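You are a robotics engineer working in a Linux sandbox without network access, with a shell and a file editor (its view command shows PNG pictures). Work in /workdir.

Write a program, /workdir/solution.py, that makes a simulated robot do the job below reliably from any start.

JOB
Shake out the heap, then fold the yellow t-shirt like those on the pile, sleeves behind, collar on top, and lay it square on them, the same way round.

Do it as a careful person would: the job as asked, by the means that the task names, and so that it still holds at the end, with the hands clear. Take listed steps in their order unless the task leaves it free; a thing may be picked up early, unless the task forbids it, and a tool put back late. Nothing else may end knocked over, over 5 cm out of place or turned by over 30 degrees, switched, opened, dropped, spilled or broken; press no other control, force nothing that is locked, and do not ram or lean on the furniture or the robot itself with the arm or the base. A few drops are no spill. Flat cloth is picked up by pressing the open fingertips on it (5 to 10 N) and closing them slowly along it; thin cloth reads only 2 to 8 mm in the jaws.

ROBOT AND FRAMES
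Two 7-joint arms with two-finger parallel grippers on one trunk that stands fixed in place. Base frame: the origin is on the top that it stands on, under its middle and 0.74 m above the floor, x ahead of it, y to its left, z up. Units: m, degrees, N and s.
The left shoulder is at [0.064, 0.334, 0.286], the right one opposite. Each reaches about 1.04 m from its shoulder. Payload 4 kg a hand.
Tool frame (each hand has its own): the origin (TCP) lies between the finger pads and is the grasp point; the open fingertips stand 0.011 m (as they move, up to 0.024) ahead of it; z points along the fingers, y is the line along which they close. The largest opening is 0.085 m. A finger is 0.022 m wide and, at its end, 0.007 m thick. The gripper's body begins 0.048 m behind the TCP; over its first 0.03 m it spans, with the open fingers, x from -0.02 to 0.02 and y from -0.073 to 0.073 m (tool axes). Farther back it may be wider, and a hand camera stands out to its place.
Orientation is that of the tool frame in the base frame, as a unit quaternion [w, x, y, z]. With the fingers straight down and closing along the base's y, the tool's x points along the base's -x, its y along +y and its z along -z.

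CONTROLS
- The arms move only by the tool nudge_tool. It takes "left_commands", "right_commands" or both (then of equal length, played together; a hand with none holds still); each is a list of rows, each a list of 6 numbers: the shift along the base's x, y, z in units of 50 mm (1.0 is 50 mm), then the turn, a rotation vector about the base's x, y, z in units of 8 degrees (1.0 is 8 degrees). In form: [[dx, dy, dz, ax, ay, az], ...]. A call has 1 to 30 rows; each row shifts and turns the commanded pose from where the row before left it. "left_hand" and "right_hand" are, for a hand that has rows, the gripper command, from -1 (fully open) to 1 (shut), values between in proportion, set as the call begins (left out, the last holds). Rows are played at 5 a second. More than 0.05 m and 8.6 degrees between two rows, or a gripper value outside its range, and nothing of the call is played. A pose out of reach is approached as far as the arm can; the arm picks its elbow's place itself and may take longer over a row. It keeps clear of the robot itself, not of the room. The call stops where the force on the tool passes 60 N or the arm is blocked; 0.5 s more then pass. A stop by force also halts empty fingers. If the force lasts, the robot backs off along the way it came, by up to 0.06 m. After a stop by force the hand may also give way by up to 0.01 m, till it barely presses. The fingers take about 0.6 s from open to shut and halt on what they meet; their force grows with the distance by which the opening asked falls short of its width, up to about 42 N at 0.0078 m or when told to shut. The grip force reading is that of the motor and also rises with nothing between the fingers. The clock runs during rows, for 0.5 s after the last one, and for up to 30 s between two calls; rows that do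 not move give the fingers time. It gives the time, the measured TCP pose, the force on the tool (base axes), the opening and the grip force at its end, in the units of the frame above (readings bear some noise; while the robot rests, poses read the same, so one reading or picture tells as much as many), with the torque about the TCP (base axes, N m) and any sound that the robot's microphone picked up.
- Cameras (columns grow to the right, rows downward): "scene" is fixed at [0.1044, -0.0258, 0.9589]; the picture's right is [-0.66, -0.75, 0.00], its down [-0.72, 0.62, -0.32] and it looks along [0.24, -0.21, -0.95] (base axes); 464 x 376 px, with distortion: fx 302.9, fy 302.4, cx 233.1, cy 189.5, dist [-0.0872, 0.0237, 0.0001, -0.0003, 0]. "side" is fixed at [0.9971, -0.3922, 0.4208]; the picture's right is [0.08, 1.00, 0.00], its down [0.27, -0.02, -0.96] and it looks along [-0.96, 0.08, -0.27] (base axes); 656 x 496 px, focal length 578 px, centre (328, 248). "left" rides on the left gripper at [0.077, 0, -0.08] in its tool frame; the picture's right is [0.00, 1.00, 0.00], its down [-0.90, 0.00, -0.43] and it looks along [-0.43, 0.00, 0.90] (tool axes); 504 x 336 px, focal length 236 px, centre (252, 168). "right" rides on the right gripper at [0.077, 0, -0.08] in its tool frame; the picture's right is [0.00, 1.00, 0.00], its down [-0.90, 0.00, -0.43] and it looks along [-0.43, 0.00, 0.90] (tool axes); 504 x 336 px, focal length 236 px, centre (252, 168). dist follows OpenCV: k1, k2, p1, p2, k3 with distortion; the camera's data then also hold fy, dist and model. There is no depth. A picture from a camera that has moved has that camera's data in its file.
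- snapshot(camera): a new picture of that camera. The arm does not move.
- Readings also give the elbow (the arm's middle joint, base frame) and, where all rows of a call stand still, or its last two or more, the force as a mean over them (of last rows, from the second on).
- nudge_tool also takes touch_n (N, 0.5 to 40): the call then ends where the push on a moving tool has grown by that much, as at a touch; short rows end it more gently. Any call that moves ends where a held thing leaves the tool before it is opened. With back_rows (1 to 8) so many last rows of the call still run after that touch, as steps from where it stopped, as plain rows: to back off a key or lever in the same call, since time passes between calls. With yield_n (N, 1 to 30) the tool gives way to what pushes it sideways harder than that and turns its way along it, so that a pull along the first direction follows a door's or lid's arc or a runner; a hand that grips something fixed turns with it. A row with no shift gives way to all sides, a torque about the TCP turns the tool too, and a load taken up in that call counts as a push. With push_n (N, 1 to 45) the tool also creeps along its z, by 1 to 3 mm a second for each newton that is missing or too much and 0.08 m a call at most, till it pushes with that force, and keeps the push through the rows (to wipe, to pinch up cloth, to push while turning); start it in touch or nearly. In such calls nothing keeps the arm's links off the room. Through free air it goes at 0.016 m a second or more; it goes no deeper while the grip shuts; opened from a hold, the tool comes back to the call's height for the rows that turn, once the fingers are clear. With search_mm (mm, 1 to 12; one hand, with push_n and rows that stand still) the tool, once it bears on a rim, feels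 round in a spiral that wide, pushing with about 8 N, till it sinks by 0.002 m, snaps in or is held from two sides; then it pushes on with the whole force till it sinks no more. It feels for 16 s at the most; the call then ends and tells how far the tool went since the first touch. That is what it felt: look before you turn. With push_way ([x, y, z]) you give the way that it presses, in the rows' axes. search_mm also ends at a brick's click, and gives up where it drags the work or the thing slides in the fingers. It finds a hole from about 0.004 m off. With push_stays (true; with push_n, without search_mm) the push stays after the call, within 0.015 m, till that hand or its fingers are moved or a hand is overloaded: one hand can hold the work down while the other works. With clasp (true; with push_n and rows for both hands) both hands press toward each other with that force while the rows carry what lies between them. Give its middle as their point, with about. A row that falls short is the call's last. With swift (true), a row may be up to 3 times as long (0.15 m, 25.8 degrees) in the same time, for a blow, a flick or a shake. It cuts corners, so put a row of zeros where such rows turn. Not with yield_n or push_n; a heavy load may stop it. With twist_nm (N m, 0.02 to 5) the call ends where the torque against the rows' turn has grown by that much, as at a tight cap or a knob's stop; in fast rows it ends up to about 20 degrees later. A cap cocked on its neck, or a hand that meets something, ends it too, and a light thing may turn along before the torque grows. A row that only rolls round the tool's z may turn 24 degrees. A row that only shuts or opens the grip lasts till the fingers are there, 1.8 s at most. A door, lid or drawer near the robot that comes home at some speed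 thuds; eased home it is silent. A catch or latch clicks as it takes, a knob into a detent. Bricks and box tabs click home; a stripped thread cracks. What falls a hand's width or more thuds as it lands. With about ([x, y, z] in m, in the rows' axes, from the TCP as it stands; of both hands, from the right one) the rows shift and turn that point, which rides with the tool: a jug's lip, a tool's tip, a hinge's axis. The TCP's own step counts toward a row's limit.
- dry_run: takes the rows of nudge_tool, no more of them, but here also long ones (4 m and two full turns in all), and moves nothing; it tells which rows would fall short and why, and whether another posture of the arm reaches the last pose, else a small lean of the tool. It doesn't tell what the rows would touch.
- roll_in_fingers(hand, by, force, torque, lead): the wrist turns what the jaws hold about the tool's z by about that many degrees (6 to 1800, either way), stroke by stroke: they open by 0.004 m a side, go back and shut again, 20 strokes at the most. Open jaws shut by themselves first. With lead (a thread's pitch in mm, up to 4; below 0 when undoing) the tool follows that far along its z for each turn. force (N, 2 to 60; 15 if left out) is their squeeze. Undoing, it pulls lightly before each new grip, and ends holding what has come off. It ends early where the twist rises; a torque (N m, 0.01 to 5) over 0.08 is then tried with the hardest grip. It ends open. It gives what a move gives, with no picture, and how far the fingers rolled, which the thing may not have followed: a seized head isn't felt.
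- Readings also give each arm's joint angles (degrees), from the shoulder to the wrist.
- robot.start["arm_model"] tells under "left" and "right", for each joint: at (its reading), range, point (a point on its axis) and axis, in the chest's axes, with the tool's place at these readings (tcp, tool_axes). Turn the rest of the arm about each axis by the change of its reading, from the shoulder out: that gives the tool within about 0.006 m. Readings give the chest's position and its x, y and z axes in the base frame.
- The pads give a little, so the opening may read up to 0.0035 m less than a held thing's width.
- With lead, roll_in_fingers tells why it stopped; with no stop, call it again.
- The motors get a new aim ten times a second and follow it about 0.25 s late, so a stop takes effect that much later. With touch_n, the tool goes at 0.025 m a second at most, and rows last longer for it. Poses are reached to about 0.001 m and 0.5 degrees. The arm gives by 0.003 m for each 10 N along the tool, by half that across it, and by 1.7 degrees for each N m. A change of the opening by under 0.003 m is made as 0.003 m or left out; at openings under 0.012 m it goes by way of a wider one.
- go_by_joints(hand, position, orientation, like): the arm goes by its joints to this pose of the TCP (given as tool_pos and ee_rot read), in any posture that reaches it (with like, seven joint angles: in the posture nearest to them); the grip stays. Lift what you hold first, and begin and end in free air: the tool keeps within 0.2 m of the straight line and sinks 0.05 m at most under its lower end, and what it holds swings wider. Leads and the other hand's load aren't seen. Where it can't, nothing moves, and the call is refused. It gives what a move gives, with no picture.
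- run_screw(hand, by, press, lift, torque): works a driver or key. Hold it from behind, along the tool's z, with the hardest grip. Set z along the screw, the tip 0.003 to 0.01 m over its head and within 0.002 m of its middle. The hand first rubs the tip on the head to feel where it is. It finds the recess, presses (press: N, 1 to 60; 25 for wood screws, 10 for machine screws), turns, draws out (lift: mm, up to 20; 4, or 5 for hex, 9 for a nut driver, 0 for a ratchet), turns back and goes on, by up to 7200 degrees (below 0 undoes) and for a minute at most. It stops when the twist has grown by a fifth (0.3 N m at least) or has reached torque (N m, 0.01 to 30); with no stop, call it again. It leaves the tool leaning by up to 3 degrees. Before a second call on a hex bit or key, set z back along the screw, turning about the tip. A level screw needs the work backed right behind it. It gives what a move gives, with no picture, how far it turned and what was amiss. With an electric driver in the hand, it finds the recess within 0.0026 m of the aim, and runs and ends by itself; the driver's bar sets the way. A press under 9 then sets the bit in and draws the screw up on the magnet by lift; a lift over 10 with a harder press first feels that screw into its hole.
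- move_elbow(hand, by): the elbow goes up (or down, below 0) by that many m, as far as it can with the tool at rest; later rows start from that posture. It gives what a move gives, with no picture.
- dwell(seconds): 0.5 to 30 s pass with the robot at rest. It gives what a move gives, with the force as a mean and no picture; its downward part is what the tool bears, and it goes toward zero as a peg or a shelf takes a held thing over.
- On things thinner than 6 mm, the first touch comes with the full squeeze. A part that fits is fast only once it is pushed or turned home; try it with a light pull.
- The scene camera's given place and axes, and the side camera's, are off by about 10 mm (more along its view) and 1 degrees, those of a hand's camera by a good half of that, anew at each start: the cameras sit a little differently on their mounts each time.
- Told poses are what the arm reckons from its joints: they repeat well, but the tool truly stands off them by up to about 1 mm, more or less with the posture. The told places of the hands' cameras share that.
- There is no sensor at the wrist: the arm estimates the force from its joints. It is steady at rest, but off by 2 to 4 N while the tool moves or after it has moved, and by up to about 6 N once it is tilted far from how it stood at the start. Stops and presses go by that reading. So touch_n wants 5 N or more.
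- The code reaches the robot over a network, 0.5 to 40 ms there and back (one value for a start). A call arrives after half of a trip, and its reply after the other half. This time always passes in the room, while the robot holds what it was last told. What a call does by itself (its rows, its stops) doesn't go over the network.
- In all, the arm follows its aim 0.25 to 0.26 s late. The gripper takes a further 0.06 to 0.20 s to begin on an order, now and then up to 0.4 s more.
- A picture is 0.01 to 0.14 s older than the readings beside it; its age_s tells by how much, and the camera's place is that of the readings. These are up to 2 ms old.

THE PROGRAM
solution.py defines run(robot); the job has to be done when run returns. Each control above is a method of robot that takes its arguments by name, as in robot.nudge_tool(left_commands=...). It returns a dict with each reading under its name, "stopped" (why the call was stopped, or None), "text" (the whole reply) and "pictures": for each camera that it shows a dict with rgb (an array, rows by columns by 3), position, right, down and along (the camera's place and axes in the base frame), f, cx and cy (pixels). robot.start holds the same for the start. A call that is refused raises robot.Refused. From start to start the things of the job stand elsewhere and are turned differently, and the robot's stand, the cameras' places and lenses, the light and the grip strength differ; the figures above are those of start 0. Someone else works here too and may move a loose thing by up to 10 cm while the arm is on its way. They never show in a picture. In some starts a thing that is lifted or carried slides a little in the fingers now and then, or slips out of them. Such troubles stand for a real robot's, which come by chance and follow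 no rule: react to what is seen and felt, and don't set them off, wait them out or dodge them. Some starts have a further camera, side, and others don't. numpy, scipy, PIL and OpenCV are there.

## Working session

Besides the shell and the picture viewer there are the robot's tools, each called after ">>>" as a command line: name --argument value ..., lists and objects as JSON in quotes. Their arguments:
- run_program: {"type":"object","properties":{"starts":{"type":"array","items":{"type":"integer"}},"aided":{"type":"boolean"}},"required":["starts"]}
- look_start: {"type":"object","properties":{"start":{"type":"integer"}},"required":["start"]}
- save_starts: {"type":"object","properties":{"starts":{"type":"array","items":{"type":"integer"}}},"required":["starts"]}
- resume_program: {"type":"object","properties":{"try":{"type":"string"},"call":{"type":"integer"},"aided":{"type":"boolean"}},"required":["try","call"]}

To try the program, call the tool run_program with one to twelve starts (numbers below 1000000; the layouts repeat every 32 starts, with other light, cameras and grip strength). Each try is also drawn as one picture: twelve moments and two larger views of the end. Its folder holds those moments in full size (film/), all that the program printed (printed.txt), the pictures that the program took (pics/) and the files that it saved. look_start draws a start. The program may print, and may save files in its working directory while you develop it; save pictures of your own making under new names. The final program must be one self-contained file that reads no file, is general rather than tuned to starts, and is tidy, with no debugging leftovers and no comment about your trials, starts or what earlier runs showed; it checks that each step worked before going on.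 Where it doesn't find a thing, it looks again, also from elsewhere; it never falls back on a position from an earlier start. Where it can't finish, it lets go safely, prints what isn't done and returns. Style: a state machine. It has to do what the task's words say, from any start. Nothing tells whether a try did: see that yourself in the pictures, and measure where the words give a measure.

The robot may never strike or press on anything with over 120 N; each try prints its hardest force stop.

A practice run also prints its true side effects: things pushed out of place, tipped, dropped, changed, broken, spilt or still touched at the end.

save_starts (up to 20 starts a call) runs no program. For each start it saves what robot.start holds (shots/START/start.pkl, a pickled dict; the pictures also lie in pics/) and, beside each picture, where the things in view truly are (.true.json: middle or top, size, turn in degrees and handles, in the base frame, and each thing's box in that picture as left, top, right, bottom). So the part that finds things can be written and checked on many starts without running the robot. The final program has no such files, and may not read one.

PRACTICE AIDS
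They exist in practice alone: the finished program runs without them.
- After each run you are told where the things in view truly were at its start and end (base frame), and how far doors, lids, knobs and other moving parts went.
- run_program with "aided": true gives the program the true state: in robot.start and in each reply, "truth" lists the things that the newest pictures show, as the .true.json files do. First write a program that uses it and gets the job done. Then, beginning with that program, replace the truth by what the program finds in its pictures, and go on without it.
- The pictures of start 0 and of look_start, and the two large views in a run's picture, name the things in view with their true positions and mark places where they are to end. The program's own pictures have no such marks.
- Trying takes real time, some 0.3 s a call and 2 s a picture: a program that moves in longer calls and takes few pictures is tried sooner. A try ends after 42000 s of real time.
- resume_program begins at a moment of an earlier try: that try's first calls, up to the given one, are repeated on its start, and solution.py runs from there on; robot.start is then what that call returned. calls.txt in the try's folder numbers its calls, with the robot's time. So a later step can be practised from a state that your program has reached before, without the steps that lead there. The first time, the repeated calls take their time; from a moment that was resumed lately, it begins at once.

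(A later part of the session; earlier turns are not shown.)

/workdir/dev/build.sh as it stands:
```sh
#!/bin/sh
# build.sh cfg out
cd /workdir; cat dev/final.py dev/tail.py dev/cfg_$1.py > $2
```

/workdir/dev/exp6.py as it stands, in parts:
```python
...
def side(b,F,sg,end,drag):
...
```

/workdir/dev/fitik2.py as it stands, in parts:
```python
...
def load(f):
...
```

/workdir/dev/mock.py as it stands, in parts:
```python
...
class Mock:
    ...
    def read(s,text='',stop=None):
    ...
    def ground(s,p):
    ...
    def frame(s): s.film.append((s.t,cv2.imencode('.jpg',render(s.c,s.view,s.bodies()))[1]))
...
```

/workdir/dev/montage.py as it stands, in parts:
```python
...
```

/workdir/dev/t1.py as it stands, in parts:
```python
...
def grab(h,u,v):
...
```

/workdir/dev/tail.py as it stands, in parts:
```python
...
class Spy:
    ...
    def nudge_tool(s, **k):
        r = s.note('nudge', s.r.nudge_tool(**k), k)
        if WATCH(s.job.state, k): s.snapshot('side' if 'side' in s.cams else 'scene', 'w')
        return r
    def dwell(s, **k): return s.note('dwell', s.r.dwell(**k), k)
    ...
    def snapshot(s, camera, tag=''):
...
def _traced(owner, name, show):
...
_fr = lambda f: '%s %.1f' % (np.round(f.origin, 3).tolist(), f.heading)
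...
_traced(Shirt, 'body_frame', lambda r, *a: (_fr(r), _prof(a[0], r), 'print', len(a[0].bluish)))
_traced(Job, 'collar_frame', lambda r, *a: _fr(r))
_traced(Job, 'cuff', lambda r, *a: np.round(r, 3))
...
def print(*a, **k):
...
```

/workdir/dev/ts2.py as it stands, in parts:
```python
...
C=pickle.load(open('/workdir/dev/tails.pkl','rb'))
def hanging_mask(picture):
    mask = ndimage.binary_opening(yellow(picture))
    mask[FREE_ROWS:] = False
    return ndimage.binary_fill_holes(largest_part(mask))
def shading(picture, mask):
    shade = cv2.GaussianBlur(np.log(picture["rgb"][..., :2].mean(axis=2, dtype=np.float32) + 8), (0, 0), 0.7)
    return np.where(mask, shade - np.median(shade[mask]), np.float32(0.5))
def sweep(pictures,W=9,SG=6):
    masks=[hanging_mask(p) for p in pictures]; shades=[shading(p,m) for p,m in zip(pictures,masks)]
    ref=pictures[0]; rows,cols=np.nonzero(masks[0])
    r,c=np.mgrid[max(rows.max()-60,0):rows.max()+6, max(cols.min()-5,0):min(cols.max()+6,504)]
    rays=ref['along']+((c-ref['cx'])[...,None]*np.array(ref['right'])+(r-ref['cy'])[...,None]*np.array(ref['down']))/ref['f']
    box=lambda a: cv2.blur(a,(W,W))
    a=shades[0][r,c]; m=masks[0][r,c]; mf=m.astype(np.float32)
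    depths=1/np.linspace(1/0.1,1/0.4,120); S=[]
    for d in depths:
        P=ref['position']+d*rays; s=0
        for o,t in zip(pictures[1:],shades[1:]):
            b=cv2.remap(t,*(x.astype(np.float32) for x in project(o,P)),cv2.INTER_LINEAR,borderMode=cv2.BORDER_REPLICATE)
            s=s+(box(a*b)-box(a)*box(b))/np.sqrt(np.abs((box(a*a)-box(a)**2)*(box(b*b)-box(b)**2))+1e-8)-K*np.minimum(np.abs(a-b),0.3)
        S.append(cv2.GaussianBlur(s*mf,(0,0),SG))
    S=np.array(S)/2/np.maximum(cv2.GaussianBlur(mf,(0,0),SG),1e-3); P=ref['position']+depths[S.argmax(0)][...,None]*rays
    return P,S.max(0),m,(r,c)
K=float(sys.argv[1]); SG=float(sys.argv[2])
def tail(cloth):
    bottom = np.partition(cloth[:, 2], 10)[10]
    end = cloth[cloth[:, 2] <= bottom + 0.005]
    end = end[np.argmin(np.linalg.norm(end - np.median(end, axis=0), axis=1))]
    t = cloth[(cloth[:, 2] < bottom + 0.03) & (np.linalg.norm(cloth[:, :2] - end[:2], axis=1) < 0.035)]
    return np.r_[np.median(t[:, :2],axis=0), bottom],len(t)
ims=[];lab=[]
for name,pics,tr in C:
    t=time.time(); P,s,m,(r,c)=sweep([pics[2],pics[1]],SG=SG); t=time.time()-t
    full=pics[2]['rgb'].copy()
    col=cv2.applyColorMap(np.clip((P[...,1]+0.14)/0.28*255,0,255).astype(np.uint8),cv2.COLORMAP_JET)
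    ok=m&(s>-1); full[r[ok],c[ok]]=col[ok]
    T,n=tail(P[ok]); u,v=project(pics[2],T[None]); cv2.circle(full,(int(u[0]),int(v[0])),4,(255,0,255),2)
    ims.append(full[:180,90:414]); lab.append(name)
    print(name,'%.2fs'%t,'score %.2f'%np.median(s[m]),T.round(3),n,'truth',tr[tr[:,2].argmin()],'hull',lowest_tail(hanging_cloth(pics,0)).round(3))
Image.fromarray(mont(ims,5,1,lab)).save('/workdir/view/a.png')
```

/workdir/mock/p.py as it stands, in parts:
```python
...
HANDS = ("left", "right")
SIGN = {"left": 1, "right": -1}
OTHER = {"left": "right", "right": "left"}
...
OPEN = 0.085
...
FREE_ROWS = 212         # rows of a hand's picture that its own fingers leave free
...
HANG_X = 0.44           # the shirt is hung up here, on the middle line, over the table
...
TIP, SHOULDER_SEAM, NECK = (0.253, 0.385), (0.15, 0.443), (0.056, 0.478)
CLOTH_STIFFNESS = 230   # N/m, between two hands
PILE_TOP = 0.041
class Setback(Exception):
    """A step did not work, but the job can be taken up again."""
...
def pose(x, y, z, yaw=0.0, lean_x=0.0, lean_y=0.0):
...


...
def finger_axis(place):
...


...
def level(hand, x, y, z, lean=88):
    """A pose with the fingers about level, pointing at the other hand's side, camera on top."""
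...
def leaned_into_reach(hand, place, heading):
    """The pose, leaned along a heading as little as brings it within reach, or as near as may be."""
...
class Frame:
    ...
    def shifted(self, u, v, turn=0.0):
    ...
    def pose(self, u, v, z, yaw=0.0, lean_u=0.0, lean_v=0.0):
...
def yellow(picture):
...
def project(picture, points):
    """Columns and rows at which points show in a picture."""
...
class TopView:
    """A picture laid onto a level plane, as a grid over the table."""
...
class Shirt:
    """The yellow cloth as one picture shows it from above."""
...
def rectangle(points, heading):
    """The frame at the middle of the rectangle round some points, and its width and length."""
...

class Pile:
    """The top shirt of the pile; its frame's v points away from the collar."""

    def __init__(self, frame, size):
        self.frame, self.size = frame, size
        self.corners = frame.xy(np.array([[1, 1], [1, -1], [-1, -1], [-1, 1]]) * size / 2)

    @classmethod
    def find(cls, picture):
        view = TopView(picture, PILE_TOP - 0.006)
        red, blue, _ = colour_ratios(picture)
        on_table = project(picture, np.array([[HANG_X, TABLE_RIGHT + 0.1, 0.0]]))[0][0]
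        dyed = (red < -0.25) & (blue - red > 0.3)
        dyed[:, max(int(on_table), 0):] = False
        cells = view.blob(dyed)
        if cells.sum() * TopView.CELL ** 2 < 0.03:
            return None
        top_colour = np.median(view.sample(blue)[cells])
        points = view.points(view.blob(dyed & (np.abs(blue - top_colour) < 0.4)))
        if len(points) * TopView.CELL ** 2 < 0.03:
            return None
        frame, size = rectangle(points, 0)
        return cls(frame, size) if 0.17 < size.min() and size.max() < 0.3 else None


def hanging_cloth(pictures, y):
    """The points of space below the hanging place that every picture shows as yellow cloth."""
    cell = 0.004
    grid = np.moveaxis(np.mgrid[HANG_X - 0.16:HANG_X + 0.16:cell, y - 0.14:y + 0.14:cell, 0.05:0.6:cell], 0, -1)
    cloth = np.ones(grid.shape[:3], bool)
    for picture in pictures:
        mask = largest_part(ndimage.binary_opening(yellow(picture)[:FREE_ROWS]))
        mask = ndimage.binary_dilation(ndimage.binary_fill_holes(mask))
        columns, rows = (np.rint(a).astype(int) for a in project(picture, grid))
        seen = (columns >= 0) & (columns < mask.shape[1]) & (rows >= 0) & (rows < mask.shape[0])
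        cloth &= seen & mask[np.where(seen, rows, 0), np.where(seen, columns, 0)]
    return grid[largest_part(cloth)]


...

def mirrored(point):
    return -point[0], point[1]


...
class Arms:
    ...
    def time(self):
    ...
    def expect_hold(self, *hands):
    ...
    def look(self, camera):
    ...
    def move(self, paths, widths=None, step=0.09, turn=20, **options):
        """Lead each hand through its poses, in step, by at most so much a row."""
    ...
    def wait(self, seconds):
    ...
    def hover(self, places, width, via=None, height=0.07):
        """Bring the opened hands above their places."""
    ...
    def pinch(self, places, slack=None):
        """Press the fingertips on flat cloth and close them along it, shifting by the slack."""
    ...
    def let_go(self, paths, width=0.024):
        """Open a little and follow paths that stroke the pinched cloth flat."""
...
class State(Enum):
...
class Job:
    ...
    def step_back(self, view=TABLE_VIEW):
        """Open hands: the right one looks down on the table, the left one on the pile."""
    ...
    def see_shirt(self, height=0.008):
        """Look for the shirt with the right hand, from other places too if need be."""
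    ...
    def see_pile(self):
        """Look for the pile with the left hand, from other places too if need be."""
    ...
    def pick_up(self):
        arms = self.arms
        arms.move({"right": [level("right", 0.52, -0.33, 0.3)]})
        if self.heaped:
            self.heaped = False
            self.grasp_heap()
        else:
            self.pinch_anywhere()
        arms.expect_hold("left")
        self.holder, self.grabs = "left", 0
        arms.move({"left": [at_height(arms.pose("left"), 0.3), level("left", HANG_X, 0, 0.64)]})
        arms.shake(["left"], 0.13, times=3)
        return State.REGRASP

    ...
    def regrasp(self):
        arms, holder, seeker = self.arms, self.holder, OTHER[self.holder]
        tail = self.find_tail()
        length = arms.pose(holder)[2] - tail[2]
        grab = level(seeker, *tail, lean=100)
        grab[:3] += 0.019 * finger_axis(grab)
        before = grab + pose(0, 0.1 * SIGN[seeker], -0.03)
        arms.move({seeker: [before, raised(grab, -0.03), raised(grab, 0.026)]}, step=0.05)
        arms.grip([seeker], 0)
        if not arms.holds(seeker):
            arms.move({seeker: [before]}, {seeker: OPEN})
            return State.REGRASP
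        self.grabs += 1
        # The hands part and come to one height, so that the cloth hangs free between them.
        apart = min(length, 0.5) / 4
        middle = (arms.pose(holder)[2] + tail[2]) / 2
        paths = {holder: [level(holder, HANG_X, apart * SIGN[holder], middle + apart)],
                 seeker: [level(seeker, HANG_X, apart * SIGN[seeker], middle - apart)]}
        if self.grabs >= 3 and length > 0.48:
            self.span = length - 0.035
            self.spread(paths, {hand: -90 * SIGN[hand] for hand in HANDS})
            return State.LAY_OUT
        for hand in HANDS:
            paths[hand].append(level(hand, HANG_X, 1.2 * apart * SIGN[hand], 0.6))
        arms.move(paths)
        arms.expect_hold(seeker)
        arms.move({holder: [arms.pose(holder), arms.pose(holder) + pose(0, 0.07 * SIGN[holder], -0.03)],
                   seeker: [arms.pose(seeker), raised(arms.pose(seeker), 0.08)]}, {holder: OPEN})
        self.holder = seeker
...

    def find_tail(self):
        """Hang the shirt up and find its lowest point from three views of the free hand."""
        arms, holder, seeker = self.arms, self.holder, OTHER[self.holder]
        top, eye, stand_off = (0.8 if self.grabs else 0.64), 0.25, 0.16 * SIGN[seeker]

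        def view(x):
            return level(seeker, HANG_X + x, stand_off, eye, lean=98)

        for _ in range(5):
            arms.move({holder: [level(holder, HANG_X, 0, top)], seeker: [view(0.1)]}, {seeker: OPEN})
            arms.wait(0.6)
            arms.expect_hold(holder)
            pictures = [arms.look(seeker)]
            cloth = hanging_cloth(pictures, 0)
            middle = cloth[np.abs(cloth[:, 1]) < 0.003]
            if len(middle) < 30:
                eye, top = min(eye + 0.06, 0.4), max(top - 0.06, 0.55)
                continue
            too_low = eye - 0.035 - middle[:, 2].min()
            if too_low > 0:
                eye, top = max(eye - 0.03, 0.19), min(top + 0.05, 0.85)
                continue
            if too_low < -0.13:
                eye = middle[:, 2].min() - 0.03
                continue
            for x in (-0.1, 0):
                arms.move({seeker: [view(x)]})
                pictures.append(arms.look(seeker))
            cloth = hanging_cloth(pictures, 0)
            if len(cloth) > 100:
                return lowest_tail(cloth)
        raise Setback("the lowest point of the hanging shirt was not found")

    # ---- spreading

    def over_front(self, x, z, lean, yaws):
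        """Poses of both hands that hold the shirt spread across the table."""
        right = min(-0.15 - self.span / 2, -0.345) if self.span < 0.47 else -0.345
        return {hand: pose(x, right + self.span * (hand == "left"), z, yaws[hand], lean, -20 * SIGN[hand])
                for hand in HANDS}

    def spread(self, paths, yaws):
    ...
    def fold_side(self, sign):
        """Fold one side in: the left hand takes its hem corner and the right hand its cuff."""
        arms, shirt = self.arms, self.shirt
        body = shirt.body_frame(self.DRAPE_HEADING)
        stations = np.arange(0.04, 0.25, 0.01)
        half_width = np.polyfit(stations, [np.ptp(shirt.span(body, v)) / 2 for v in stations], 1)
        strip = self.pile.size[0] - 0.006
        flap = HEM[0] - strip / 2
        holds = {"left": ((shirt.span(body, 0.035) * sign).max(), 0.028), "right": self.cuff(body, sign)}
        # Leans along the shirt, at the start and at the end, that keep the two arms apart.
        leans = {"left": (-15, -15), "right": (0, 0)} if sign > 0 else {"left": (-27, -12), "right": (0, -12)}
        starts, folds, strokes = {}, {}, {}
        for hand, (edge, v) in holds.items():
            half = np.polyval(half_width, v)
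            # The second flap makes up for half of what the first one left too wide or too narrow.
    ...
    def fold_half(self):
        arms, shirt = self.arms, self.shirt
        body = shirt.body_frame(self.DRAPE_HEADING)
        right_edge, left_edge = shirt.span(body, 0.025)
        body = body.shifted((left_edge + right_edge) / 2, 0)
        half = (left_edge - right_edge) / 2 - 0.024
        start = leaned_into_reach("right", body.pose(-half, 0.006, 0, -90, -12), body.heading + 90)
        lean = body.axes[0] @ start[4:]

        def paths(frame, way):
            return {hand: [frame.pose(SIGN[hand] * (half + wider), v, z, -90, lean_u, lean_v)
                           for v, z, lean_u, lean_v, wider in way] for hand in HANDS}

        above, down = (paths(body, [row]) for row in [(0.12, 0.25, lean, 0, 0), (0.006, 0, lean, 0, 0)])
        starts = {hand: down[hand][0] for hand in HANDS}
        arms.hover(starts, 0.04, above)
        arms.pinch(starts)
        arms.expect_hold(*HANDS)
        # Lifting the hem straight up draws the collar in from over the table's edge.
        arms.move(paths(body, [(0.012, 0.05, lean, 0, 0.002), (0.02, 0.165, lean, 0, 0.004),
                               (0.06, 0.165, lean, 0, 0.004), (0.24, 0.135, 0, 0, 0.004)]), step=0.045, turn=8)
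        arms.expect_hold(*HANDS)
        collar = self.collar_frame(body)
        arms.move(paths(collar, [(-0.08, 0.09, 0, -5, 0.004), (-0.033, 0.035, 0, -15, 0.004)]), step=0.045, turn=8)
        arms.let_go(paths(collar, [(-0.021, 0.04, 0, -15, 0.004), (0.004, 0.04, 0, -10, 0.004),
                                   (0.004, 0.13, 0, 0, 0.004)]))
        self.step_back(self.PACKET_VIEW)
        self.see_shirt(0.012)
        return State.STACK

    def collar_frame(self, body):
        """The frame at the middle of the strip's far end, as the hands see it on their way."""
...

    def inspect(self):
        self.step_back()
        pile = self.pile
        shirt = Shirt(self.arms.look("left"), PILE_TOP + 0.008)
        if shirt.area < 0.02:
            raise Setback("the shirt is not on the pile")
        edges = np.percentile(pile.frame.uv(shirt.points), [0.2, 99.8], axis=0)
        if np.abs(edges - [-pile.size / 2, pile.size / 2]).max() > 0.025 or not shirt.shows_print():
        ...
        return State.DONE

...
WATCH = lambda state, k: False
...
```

```bash
cd /workdir; cp dev/final.py dev/final_v1.py; python3 - <<'E'
s=open('dev/final.py').read()
def rep(a,b,new):
    global s
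    i=s.index(a); j=s.index(b,i); s=s[:i]+new+s[j:]
rep('def hanging_cloth(pictures, y):','def mirrored(point)','''def hanging_mask(picture):
    """The yellow cloth that hangs into a hand's picture from above."""
    labels, _ = ndimage.label(ndimage.binary_opening(yellow(picture)[:FREE_ROWS]))
    return ndimage.binary_fill_holes(np.isin(labels, labels[1][labels[1] > 0]))


def rays_of(picture, columns, rows):
    """The rays through some pixels, each of length 1 along the camera's view."""
    return picture["along"] + (np.multiply.outer(columns - picture["cx"], picture["right"])
                               + np.multiply.outer(rows - picture["cy"], picture["down"])) / picture["f"]


def lowest_pixel(picture):
    """Column and row of the lowest end of the hanging cloth, or None."""
    rows, columns = np.nonzero(hanging_mask(picture))
    if len(rows) < 150:
        return None
    return np.array([columns[rows >= rows.max() - 8].mean(), rows.max()])


def shading(picture, mask):
    """Light and shade on the cloth, against a plain ground."""
    shade = cv2.GaussianBlur(np.log(picture["rgb"][:FREE_ROWS, :, :2].mean(axis=2, dtype=np.float32) + 8), (0, 0), 0.7)
    return np.where(mask, shade - np.median(shade[mask]), np.float32(0.5))


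def likeness(a, b):
    """How well two pictures agree round each pixel."""
    def mean(image):
        return cv2.blur(image, (9, 9))

    spread = (mean(a * a) - mean(a) ** 2) * (mean(b * b) - mean(b) ** 2)
    return (mean(a * b) - mean(a) * mean(b)) / np.sqrt(np.abs(spread) + 1e-8) - 2 * np.minimum(np.abs(a - b), 0.3)


def hanging_surface(pictures):
    """Points on the lower end of hanging cloth: each pixel of the first picture, at the depth
    at which the other pictures agree best with it."""
    masks = [hanging_mask(picture) for picture in pictures]
    shades = [shading(picture, mask) for picture, mask in zip(pictures, masks)]
    rows, columns = np.nonzero(masks[0])
    window = np.s_[max(rows.max() - 60, 0):rows.max() + 6, max(columns.min() - 5, 0):columns.max() + 6]
    rows, columns = (index[window] for index in np.indices(masks[0].shape))
    cloth, eye, rays = masks[0][window], pictures[0]["position"], rays_of(pictures[0], columns, rows)
    depths, scores = 1 / np.linspace(1 / 0.1, 1 / 0.4, 100), []
    for depth in depths:
        score = 0
        for picture, shade in zip(pictures[1:], shades[1:]):
            maps = [coordinate.astype(np.float32) for coordinate in project(picture, eye + depth * rays)]
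            score += likeness(shades[0][window], cv2.remap(shade, *maps, cv2.INTER_LINEAR, None, cv2.BORDER_REPLICATE))
        scores.append(cv2.GaussianBlur(score * cloth, (0, 0), 6))
    return (eye + depths[np.argmax(scores, axis=0), None] * rays)[cloth]


def lowest_tail(cloth):
    """The middle of the lowest few centimetres of hanging cloth, at the height of its end."""
    bottom = np.partition(cloth[:, 2], 10)[10]
    end = cloth[cloth[:, 2] <= bottom + 0.005]
    end = end[np.argmin(np.linalg.norm(end - np.median(end, axis=0), axis=1))]
    tail = cloth[(cloth[:, 2] < bottom + 0.03) & (np.linalg.norm(cloth[:, :2] - end[:2], axis=1) < 0.035)]
    return np.r_[np.median(tail[:, :2], axis=0), bottom]


''')
rep('    def find_tail(self):','    # ---- spreading','''    def find_tail(self):
        """Hang the shirt up and find its lowest point from three views of the free hand."""
        arms, holder, seeker = self.arms, self.holder, OTHER[self.holder]
        top, eye = (0.8, 0.29) if self.grabs else (0.58, 0.27)

        def view(x=0.0, z=0.0):
            return level(seeker, HANG_X + x, 0.17 * SIGN[seeker], eye + z, lean=98)

        for _ in range(5):
            arms.move({holder: [level(holder, HANG_X, 0, top)], seeker: [view()]}, {seeker: OPEN})
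            arms.expect_hold(holder)
            picture = arms.look(seeker)
            end = lowest_pixel(picture)
            if end is None:
                eye, top = min(eye + 0.07, 0.4), max(top - 0.05, 0.52)
            elif end[1] < 45:
                eye += 0.05
            elif end[1] > 175:
                eye, top = max(eye - 0.04, 0.2), min(top + 0.04, 0.85)
            else:
                pictures = [self.look_when_still(seeker, end)]
                for x, z in ((0.07, 0.015), (-0.07, -0.015)):
                    arms.move({seeker: [view(x, z)]}, step=0.075)
                    pictures.append(arms.look(seeker))
                if all(lowest_pixel(picture) is not None for picture in pictures):
                    return lowest_tail(hanging_surface(pictures))
        raise Setback("the lowest point of the hanging shirt was not found")

    def look_when_still(self, hand, end):
        """A picture of the hanging shirt once its end has stopped swinging."""
        for _ in range(5):
            self.arms.wait(0.6)
            picture = self.arms.look(hand)
            before, end = end, lowest_pixel(picture)
            if end is None or np.linalg.norm(end - before) < 2.5:
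                break
        return picture

''')
s=s.replace('''        grab[:3] += 0.019 * finger_axis(grab)
''','''        grab[:3] += 0.026 * finger_axis(grab)
''')
s=s.replace('''        if self.grabs >= 3 and length > 0.48:
            self.span = length - 0.035
''','''        if self.grabs >= 2 and length > 0.44:
            self.span = min(length - 0.01, 0.49)
''')
s=s.replace('level("left", HANG_X, 0, 0.64)]})','level("left", HANG_X, 0, 0.58)]})')
# fold_half end and stack
rep('        collar = self.collar_frame(body)','    def inspect(self):','''        # The hem is laid a little short of the shoulders, so that a finger can get at each half.
        shoulders = self.shoulder_frame(body)
        arms.move(paths(shoulders, [(-0.085, 0.09, 0, -5, 0.004), (-0.043, 0.035, 0, -15, 0.004)]),
                  step=0.045, turn=8)
        arms.let_go(paths(shoulders, [(-0.031, 0.036, 0, -15, 0.004), (-0.006, 0.034, 0, -10, 0.004),
                                      (-0.006, 0.13, 0, 0, 0.004)]))
        self.step_back(self.PACKET_VIEW)
        self.see_shirt(0.01)
        return State.STACK

    def shoulder_frame(self, body):
        """The frame between the strip's shoulders, as the hands see them on their way."""
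        return shoulder_line(np.vstack([Shirt(self.arms.look(hand), 0.006).points for hand in HANDS]), body, 0.3)

    # ---- stacking

    def stack(self):
        arms, pile = self.arms, self.see_pile()
        packet, size = rectangle(self.shirt.points, self.DRAPE_HEADING)
        if np.abs(size - pile.size).max() > 0.05:
            raise Setback("the packet has not the size of those on the pile")
        grip = shoulder_line(self.shirt.points, packet, 0).shifted(0, -0.031)
        hanging = size[1] / 2 + packet.uv(grip.origin)[1] - 0.021

        def paths(frame, way):
            """Rows of v, z and the right hand's inward lean."""
            return {hand: [leaned_into_reach(hand, frame.pose(sign * SHOULDER_U, v, z, 90, lean if sign < 0 else -5),
                                             frame.heading) for v, z, lean in way] for hand, sign in SIGN.items()}

        starts = {hand: path[0] for hand, path in paths(grip, [(0, 0.004, 8)]).items()}
        arms.hover(starts, 0.042, paths(grip, [(0, 0.22, 8)]))
        arms.pinch(starts)
        arms.expect_hold(*HANDS)
        arms.move(paths(grip, [(-0.01, 0.06, 10), (-0.06, 0.17, 15), (-0.08, 0.29, 20)]), step=0.045, turn=8)
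        arms.expect_hold(*HANDS)
        far = pile.frame.shifted(0, size[1] / 2)
        arms.move(paths(far, [(0, 0.29, 22), (0, PILE_TOP + hanging + 0.005, 22)]), step=0.06)
        arms.expect_hold(*HANDS)
        arms.move(paths(far, [(-part * hanging, PILE_TOP + 0.025 + (1 - part) ** 0.85 * (hanging - 0.02), 22)
                              for part in (0.25, 0.5, 0.75, 1)]), step=0.035, turn=8)
        arms.let_go(paths(far, [(-hanging - 0.02, 0.064, 22), (-hanging - 0.06, 0.062, 22),
                                (-hanging - 0.06, 0.15, 22)]), 0.034)
        return State.INSPECT

''')
s=s.replace('''class Pile:
''','''def shoulder_line(points, frame, beyond):
    """The frame midway between the shoulders, the far corners of the cloth beyond a v of a frame."""
    uv = frame.uv(points)
    uv = uv[(uv[:, 1] > beyond) & (np.abs(uv[:, 0]) < 0.15)]
    if len(uv) < 1000:
        raise Setback("the shoulders are not where they should be")
    chest = uv[np.abs(uv[:, 1] - np.percentile(uv[:, 1], 99) + 0.06) < 0.015, 0]
    middle = np.percentile(chest, [0.5, 99.5]).mean()
    sides = [uv[np.abs(uv[:, 0] - middle - sign * SHOULDER_U) < 0.01, 1] for sign in (1, -1)]
    if min(map(len, sides)) == 0:
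        raise Setback("the shoulders are not where they should be")
    return frame.shifted(middle, min(side.max() for side in sides))


class Pile:
''')
s=s.replace('''CLOTH_STIFFNESS = 230''','''SHOULDER_U = 0.074     # the folded shirt is carried by its shoulders, this far from its middle
CLOTH_STIFFNESS = 230''').replace("SHOULDER_U = 0.074     #","SHOULDER_U = 0.074      #")
s=s.replace("TopView(picture, PILE_TOP - 0.006)","TopView(picture, PILE_TOP - 0.014)").replace("strip = self.pile.size[0] - 0.006","strip = self.pile.size[0] + 0.004")
open('dev/final.py','w').write(s)
t=open('dev/tail.py').read()
t=t.replace("_traced(Job, 'collar_frame', lambda r, *a: _fr(r))","_traced(globals(), 'shoulder_line', lambda r, *a: _fr(r))\n_traced(globals(), 'lowest_pixel', lambda r, *a: None if r is None else r.round(1))")
t=t.replace("        if WATCH(s.job.state, k): s.snapshot('side' if 'side' in s.cams else 'scene', 'w')\n","        w = WATCH(s.job.state, k)\n        for c in (['side' if 'side' in s.cams else 'scene'] if w is True else w or []): s.snapshot(c, 'w')\n")
open('dev/tail.py','w').write(t)
E
cat > dev/ts3.py <<'E'
import sys,time; sys.path.insert(0,'/workdir/dev')
from montage import *
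from final import *
for name,pics,tr in pickle.load(open('/workdir/dev/tails.pkl','rb')):
    t=time.time(); T=lowest_tail(hanging_surface([pics[2],pics[0],pics[1]])); print(name,'%.2f'%(time.time()-t),T.round(3),tr[tr[:,2].argmin()],lowest_pixel(pics[2]))
E
python3 dev/ts3.py; sh dev/build.sh mock mock/p.py; cd mock; RESUME=1 python3 ../dev/mock.py /workdir/mock/p.py 1 h3_FOLD_HALF.pkl t1 2>&1 | tail -5; grep -vE "snap|truth" ../runs/t1/log.txt | cut -c1-150
```

```text
0:17 0.18 [ 0.44  -0.057  0.349] [0.398 0.06  0.343] [254.27655987 121.        ]
0:28 0.16 [ 0.454 -0.038  0.348] [0.4   0.058 0.343] [256.98582474 118.        ]
2:17 0.16 [ 0.395 -0.093  0.394] [ 0.387 -0.086  0.384] [180.58730159  61.        ]
2:29 0.16 [0.472 0.061 0.307] [0.507 0.052 0.332] [220.1037037 166.       ]
2:41 0.17 [ 0.464 -0.077  0.343] [ 0.477 -0.067  0.334] [288.53038674 128.        ]
2:53 0.19 [0.397 0.025 0.354] [ 0.367 -0.002  0.346] [281.63786765 125.        ]
2:64 0.18 [0.409 0.034 0.354] [ 0.377 -0.003  0.345] [284.30333333 127.        ]
2:75 0.18 [0.399 0.027 0.358] [ 0.368 -0.007  0.347] [275.44108761 125.        ]
3:15 0.18 [ 0.455 -0.018  0.253] [ 0.452 -0.02   0.257] [267.36969697 150.        ]
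3:27 0.19 [ 0.441 -0.004  0.357] [ 0.411 -0.023  0.349] [237.22075783 120.        ]
3:38 0.20 [0.425 0.015 0.36 ] [ 0.421 -0.017  0.348] [230.92236599 121.        ]
3:115 0.19 [0.431 0.012 0.358] [ 0.424 -0.015  0.347] [248.16346154 119.        ]
3:125 0.15 [0.419 0.094 0.327] [0.412 0.007 0.323] [234.875  85.   ]
3:135 0.13 [0.433 0.087 0.332] [0.428 0.08  0.324] [256.98360656  64.        ]
3:145 0.19 [ 0.401 -0.025  0.303] [ 0.392 -0.017  0.3  ] [215.85057471 105.        ]
9:17 0.19 [0.443 0.016 0.337] [0.448 0.036 0.329] [255.84313725 124.        ]
9:27 0.15 [0.453 0.02  0.308] [0.456 0.004 0.302] [240.11986301  97.        ]
9:37 0.19 [ 0.495 -0.009  0.332] [0.511 0.019 0.327] [313.08  73.  ]
9:47 0.14 [0.398 0.045 0.313] [0.389 0.037 0.306] [301.20408163  93.        ]
INSPECT: the shirt does not lie square on the pile.
halted at RECOVER
t1 sim 179 real 31 x -0.105 0.106 (-.122 .122) y -0.124 0.111 (.1075) z 0.001 0.071 neck [-0.053  0.009  0.042]
[]
STATE FOLD_HALF t 149.0 face_up False span 0.44763749740626946 grabs 6
   > body_frame ('[0.143, -0.132] -4.2', [(-88, 92), (-92, 93), (-93, 95), (-93, 93), (-93, 94), (-92, 94), (-90, 92), (-88, 91), (-79, 75)], 'print',
2 FOLD_HALF nudge 8 left_hand=0.059 right_hand=0.059 t 151.1 real 0 stop None
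      l [0.154, -0.064, 0.07] [-94, -2, -21] 0.04 [-0.7, -0.4, -0.0] [55, 25, -18, 133, -9, 4, 33] e [0.17, 0.19, 0.67]
      r [0.144, -0.199, 0.07] [-94, -2, -21] 0.04 [-0.2, 0.2, 0.1] [83, 22, 17, 138, 1, 40, -161] e [0.09, -0.17, 0.67]
3 FOLD_HALF nudge 2  t 152.0 real 0 stop None
      l [0.154, -0.064, 0.007] [-94, -2, -21] 0.04 [0.3, -0.0, 0.2] [56, 37, -17, 135, -8, -10, 34] e [0.2, 0.12, 0.62]
      r [0.144, -0.199, 0.007] [-94, -2, -21] 0.04 [-0.3, 0.2, -0.1] [80, 35, 14, 141, -3, 25, -158] e [0.11, -0.09, 0.63]
4 FOLD_HALF nudge 3 push_n=7 t 153.2 real 0 stop None
      l [0.153, -0.067, 0.001] [-94, -2, -21] 0.04 [0.2, 0.7, 0.2] [57, 38, -17, 135, -8, -11, 34] e [0.21, 0.12, 0.62]
      r [0.144, -0.201, 0.001] [-94, -2, -21] 0.04 [0.5, -0.0, 0.6] [79, 36, 13, 141, -3, 23, -158] e [0.11, -0.09, 0.62]
5 FOLD_HALF nudge 1 push_n=7 left_hand=1 right_hand=1 t 155.2 real 3 stop None
      l [0.153, -0.067, 0.001] [-94, -2, -21] 0.0051 [-0.0, -1.1, -0.1] [57, 38, -17, 135, -8, -11, 34] e [0.21, 0.12, 0.62]
      r [0.144, -0.201, 0.001] [-94, -2, -21] 0.0075 [0.1, 1.3, -0.1] [79, 36, 13, 141, -3, 23, -158] e [0.11, -0.09, 0.62]
6 FOLD_HALF nudge 11  t 157.9 real 6 stop None
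      l [0.387, -0.078, 0.135] [-94, 0, 0] 0.0051 [-0.3, -4.0, -0.1] [46, 37, -9, 83, 6, 60, 38] e [0.24, 0.15, 0.62]
      r [0.377, -0.22, 0.135] [-94, 0, 0] 0.0075 [-0.2, 3.1, 0.2] [44, 17, 32, 120, -12, 46, -100] e [0.15, -0.25, 0.69]
      pile [0.3335994902142004, 0.20824077897848642, 0.031] 6.986499115148362
   > shoulder_line [0.487, -0.158] -4.2
9 FOLD_HALF nudge 4  t 159.2 real 9 stop None
      l [0.449, -0.084, 0.035] [-94, -15, 1] 0.0051 [0.1, -3.9, 0.0] [36, 59, -12, 60, 1, 73, 50] e [0.35, 0.12, 0.5]
      r [0.439, -0.226, 0.035] [-94, -15, 1] 0.0075 [0.5, 4.0, -0.2] [28, 43, 25, 101, -23, 57, -85] e [0.32, -0.2, 0.59]
10 FOLD_HALF nudge 1 left_hand=0.44 right_hand=0.44 t 159.9 real 10 stop None
      l [0.449, -0.084, 0.035] [-94, -15, 1] 0.024 [0.5, 0.2, 0.4] [36, 59, -12, 60, 1, 73, 50] e [0.35, 0.12, 0.5]
      r [0.439, -0.226, 0.035] [-94, -15, 1] 0.024 [-0.1, -0.3, -0.6] [28, 43, 25, 101, -23, 57, -85] e [0.32, -0.2, 0.59]
11 FOLD_HALF nudge 4  t 161.2 real 11 stop None
      l [0.486, -0.086, 0.13] [-94, 0, 0] 0.024 [-0.1, -0.1, 0.0] [40, 46, -8, 65, 6, 69, 46] e [0.3, 0.14, 0.58]
      r [0.476, -0.229, 0.13] [-94, 0, 0] 0.024 [0.0, -0.4, -0.6] [35, 28, 31, 104, -18, 53, -90] e [0.23, -0.22, 0.66]
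12 FOLD_HALF nudge 6 left_hand=-1 right_hand=-1 t 162.9 real 12 stop None
      l [0.316, 0.202, 0.336] [0, 11, 0] 0.085 [0.0, 0.1, 0.0] [43, -12, 8, 108, 8, 75, -37] e [0.0, 0.39, 0.7]
      r [0.4, -0.13, 0.33] [0, 7, 0] 0.085 [0.4, 0.5, 0.6] [46, 6, 14, 92, 2, 76, -32] e [0.1, -0.3, 0.7]
STATE STACK t 162.9 face_up False span 0.44763749740626946 grabs 6
      pile [0.3335994902142004, 0.20824077897848642, 0.031] 6.986499115148362
   > rectangle ('[0.335, 0.202] 6.7', array([0.22 , 0.251]))
   > rectangle ('[0.381, -0.152] -6.6', array([0.199, 0.227]))
   > shoulder_line [0.49, -0.167] -6.6
15 STACK nudge 7 left_hand=0.012 right_hand=0.012 t 164.8 real 12 stop None
      l [0.467, -0.09, 0.074] [83, -1, -5] 0.042 [0.0, -0.1, 0.2] [48, 46, 9, 77, -13, 55, -119] e [0.27, 0.11, 0.58]
      r [0.45, -0.237, 0.074] [83, 1, 8] 0.042 [0.2, -0.5, 0.2] [14, 28, 10, 115, -21, 37, 95] e [0.26, -0.29, 0.66]
16 STACK nudge 2  t 165.7 real 12 stop None
      l [0.467, -0.09, 0.008] [83, -1, -5] 0.042 [0.3, -0.0, 0.2] [48, 52, 8, 80, -14, 47, -117] e [0.29, 0.09, 0.55]
      r [0.45, -0.237, 0.009] [83, 1, 8] 0.042 [-0.1, 0.4, 0.3] [11, 37, 5, 118, -26, 26, 100] e [0.31, -0.29, 0.62]
17 STACK nudge 3 push_n=7 t 166.9 real 12 stop None
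      l [0.467, -0.09, 0.001] [83, -1, -5] 0.042 [0.0, 0.1, 0.3] [48, 52, 8, 80, -14, 46, -117] e [0.29, 0.09, 0.54]
      r [0.45, -0.236, 0.001] [83, 1, 8] 0.042 [-0.1, 0.2, 0.3] [10, 38, 5, 118, -26, 25, 101] e [0.32, -0.29, 0.62]
18 STACK nudge 1 push_n=7 left_hand=1 right_hand=1 t 168.9 real 15 stop None
      l [0.467, -0.09, 0.001] [83, -1, -5] 0.01 [-0.5, -1.5, -0.2] [48, 52, 8, 80, -14, 46, -117] e [0.29, 0.09, 0.54]
      r [0.45, -0.236, 0.001] [83, 1, 8] 0.01 [0.5, 1.6, 0.3] [10, 38, 5, 118, -26, 25, 101] e [0.32, -0.29, 0.62]
19 STACK nudge 8  t 171.0 real 18 stop None
      l [0.388, -0.081, 0.29] [83, -1, -5] 0.01 [-0.6, -5.1, -0.1] [55, 27, 11, 70, -9, 80, -128] e [0.18, 0.17, 0.66]
      r [0.371, -0.228, 0.29] [83, 2, 20] 0.01 [0.7, 5.4, -0.1] [7, 0, 10, 109, -21, 71, 93] e [0.06, -0.34, 0.71]
20 STACK nudge 9  t 173.3 real 21 stop None
      l [0.439, 0.289, 0.217] [97, 1, -5] 0.01 [0.8, -5.9, 0.1] [22, 14, 25, 105, -12, 63, -88] e [0.16, 0.3, 0.69]
      r [0.456, 0.142, 0.217] [97, -3, 22] 0.01 [-0.3, 6.0, -0.2] [37, 35, -6, 74, -17, 59, 63] e [0.26, -0.19, 0.63]
21 STACK nudge 8  t 175.4 real 23 stop None
      l [0.269, 0.269, 0.066] [97, -5, -6] 0.01 [0.4, -6.3, 0.0] [21, 17, 19, 141, -24, 29, -79] e [0.18, 0.29, 0.69]
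      r [0.287, 0.122, 0.066] [97, -3, 22] 0.01 [-0.2, 6.2, -0.2] [44, 35, -13, 112, -23, 19, 64] e [0.23, -0.17, 0.63]
22 STACK nudge 1 left_hand=0.2 right_hand=0.2 t 176.1 real 25 stop None
      l [0.269, 0.269, 0.066] [97, -5, -6] 0.034 [-0.4, -0.0, 0.3] [21, 17, 19, 141, -24, 29, -79] e [0.18, 0.29, 0.69]
      r [0.287, 0.122, 0.066] [97, -3, 22] 0.034 [-0.5, 0.3, 0.2] [44, 35, -13, 112, -23, 19, 64] e [0.23, -0.17, 0.63]
23 STACK nudge 4  t 177.4 real 27 stop None
      l [0.21, 0.262, 0.15] [97, -2, -5] 0.034 [0.3, -0.4, -0.5] [35, -9, 20, 143, -4, 46, -109] e [0.01, 0.37, 0.7]
      r [0.227, 0.115, 0.15] [97, -3, 22] 0.034 [-0.3, -0.1, -0.3] [55, 21, -6, 114, -22, 29, 53] e [0.15, -0.21, 0.68]
STATE INSPECT t 177.4 face_up False span 0.44763749740626946 grabs 6
24 INSPECT nudge 6 left_hand=-1 right_hand=-1 t 179.1 real 30 stop None
      l [0.315, 0.202, 0.336] [0, 11, 0] 0.085 [0.2, 0.1, 0.1] [59, -13, 19, 108, 12, 76, -42] e [0.02, 0.41, 0.7]
      r [0.38, -0.13, 0.445] [0, 5, 0] 0.085 [-0.2, 0.2, 0.3] [53, 6, 22, 71, 0, 99, -31] e [0.09, -0.3, 0.7]
      pile [0.3335994902142004, 0.20824077897848642, 0.031] 6.986499115148362
PRINT INSPECT: the shirt does not lie square on the pile.
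STATE RECOVER t 179.1 face_up False span 0.44763749740626946 grabs 6
PRINT halted at RECOVER
```

```bash
cd /workdir; ls; ls dev; wc -l dev/final.py; cat dev/cfg_real.py; cat dev/tail.py; cat dev/build.sh
```

```text
dev
mock
pics
runs
shots
solution.py
start0
view
base.py
build.sh
cfg_mock.py
cfg_real.py
clear.py
cloth.py
exp1.py
exp2.py
exp3.py
exp4.py
exp5.py
exp6.py
exp7.py
final.py
final_v1.py
fitik.py
fitik2.py
jit.py
kin.py
kmock.py
mf.py
mock.py
montage.py
ort.py
piles.pkl
piles_all.pkl
render.py
show.py
t1.py
t2.py
t3.py
tail.py
tails.pkl
tl.py
tp.py
ts.py
ts2.py
ts3.py
1070 dev/final.py
WATCH = lambda state, k: True
def HALT(job):
    real = _time.time() - job.arms.robot.t0
    return (job.state.name == 'RECOVER' and real > 3000) or real > 6600
def SETUP(job): pass


# ======================================================== debug tail (not part of the deliverable)
import os, pickle, time as _time, traceback
_LOG = open('log.txt', 'w')
_PK = open('log.pk', 'wb')
def say(*a): print(*a, file=_LOG, flush=True)
class Halt(Exception): pass
class Spy:
    def __init__(s, robot):
        s.r = robot; s.start = robot.start; s.Refused = robot.Refused; s.n = 0; s.t0 = _time.time(); s.log = []; s.job = None; s.last = robot.start; s.cams = list(robot.start['pictures']) or ['side', 'scene']
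    def note(s, name, r, k):
        s.n += 1; s.last = r; a = Arms(s); a.readings = r
        extra = ' '.join(f'{x}={k[x]:.2g}' for x in k if x.endswith(('_hand', '_n')))
        rows = max([len(k[x]) for x in k if x.endswith('commands')] or [0])
        say(s.n, s.job.state.name, name, rows, extra, 't', r.get('time'), 'real %.0f' % (_time.time() - s.t0), 'stop', r.get('stopped'))
        for h in HANDS:
            p = a.pose(h); say('     ', h[0], np.round(p[:3], 3).tolist(), np.round(p[3:]).astype(int).tolist(), r.get(h + '_opening'), r.get(h + '_ft_force'), [round(v) for v in r.get(h + '_joint angles')], 'e', np.round(r[h + '_elbow'], 2).tolist())
        for l in r['text'].split('\n'):
            if l and not l.startswith(('time', 'left', 'right', 'chest')): say('      #', l)
        return r
    def nudge_tool(s, **k):
        r = s.note('nudge', s.r.nudge_tool(**k), k)
        w = WATCH(s.job.state, k)
        for c in (['side' if 'side' in s.cams else 'scene'] if w is True else w or []): s.snapshot(c, 'w')
        return r
    def dwell(s, **k): return s.note('dwell', s.r.dwell(**k), k)
    def go_by_joints(s, **k):
        try: return s.note('joints', s.r.go_by_joints(**k), k)
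        except s.Refused as e: s.n += 1; say(s.n, 'REFUSED', e); raise
    def move_elbow(s, **k): return s.note('elbow', s.r.move_elbow(**k), k)
    def snapshot(s, camera, tag=''):
        r = s.r.snapshot(camera=camera); s.n += 1; r = dict(r); truth = r.pop('truth', None)
        say(s.n, 'snap', camera, tag, 'idx', len(s.log))
        for t in truth or []:
            if 'yellow t' in t['name']: say('      truth', t['own_corners'], t['neck'], t['lies_open'], t['top_z'])
            if 'blue t' in t['name'] and camera == 'left': say('      pile', t['centre'], t['yaw'] - 90)
        pickle.dump((s.job.state.name + tag, camera, dict(r['pictures'][camera], rgb=cv2.imencode('.png' if camera in HANDS else '.jpg', r['pictures'][camera]['rgb'])[1]), truth, {k: v for k, v in s.last.items() if k not in ('pictures', 'text')}), _PK); _PK.flush(); s.log.append(0)
        return r
def _traced(owner, name, show):
    f = owner[name] if isinstance(owner, dict) else getattr(owner, name)
    def g(*a, **k):
        r = f(*a, **k); say('   >', name, show(r, *a)); return r
    if isinstance(owner, dict): owner[name] = g
    else: setattr(owner, name, g)
_fr = lambda f: '%s %.1f' % (np.round(f.origin, 3).tolist(), f.heading)
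_traced(globals(), 'lowest_tail', lambda r, *a: r.round(3))
_traced(globals(), 'rectangle', lambda r, *a: (_fr(r[0]), r[1].round(3)))
_traced(Shirt, 'fit', lambda r, *a: (round(r[0], 4), _fr(r[1]), 'print', len(a[0].bluish)))
_traced(Shirt, 'corner', lambda r, *a: (None if r is None else r.round(3), 'near', np.round(a[1], 3), round(a[2])))
def _prof(sh, f):
    uv = f.uv(sh.points); out = []
    for v in np.arange(0.02, 0.48, 0.05):
        u = uv[np.abs(uv[:, 1] - v) < 0.003, 0]
        if len(u): out.append((int(u.min() * 1000), int(u.max() * 1000)))
    return out
_traced(Shirt, 'body_frame', lambda r, *a: (_fr(r), _prof(a[0], r), 'print', len(a[0].bluish)))
_traced(globals(), 'shoulder_line', lambda r, *a: _fr(r))
_traced(globals(), 'lowest_pixel', lambda r, *a: None if r is None else r.round(1))
_traced(Job, 'cuff', lambda r, *a: np.round(r, 3))
class SpiedJob(Job):
    def step(s):
        say('STATE', s.state.name, 't', s.arms.time, 'face_up', s.face_up, 'span', s.span, 'grabs', s.grabs)
        if os.environ.get('STORE'): s.arms.robot.r.job = {k: (v.name if k == 'state' else (v.frame.origin, v.frame.heading, v.size) if k == 'pile' and v else v) for k, v in s.__dict__.items() if k not in ('arms', 'shirt')}; s.arms.robot.r.store(os.environ['STORE'] + '_' + s.state.name)
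        s.seen = getattr(s, 'seen', []) + [s.state.name]
        if HALT(s) or s.state.name == os.environ.get('HALT'): raise Halt()
        super().step()
_print = print
def print(*a, **k):
    if 'file' not in k: say('PRINT', *a)
    _print(*a, **k)
def run(robot):
    spy = Spy(robot); job = spy.job = SpiedJob(spy)
    if os.environ.get('RESUME'):
        d = dict(robot.job); d['state'] = State[d['state']]; d['pile'] = d['pile'] and Pile(Frame(*d['pile'][:2]), d['pile'][2]); d['seen'] = []; job.__dict__.update(d)
        job.shirt = Shirt(job.arms.look('right'))
    try:
        SETUP(job)
        job.run()
    except Halt: print('halted at', job.state.name)
    except Exception: print(traceback.format_exc())
    for c in spy.cams:
        if c in ('side', 'scene'): spy.snapshot(c, 'end')
#!/bin/sh
# build.sh cfg out
cd /workdir; cat dev/final.py dev/tail.py dev/cfg_$1.py > $2
```

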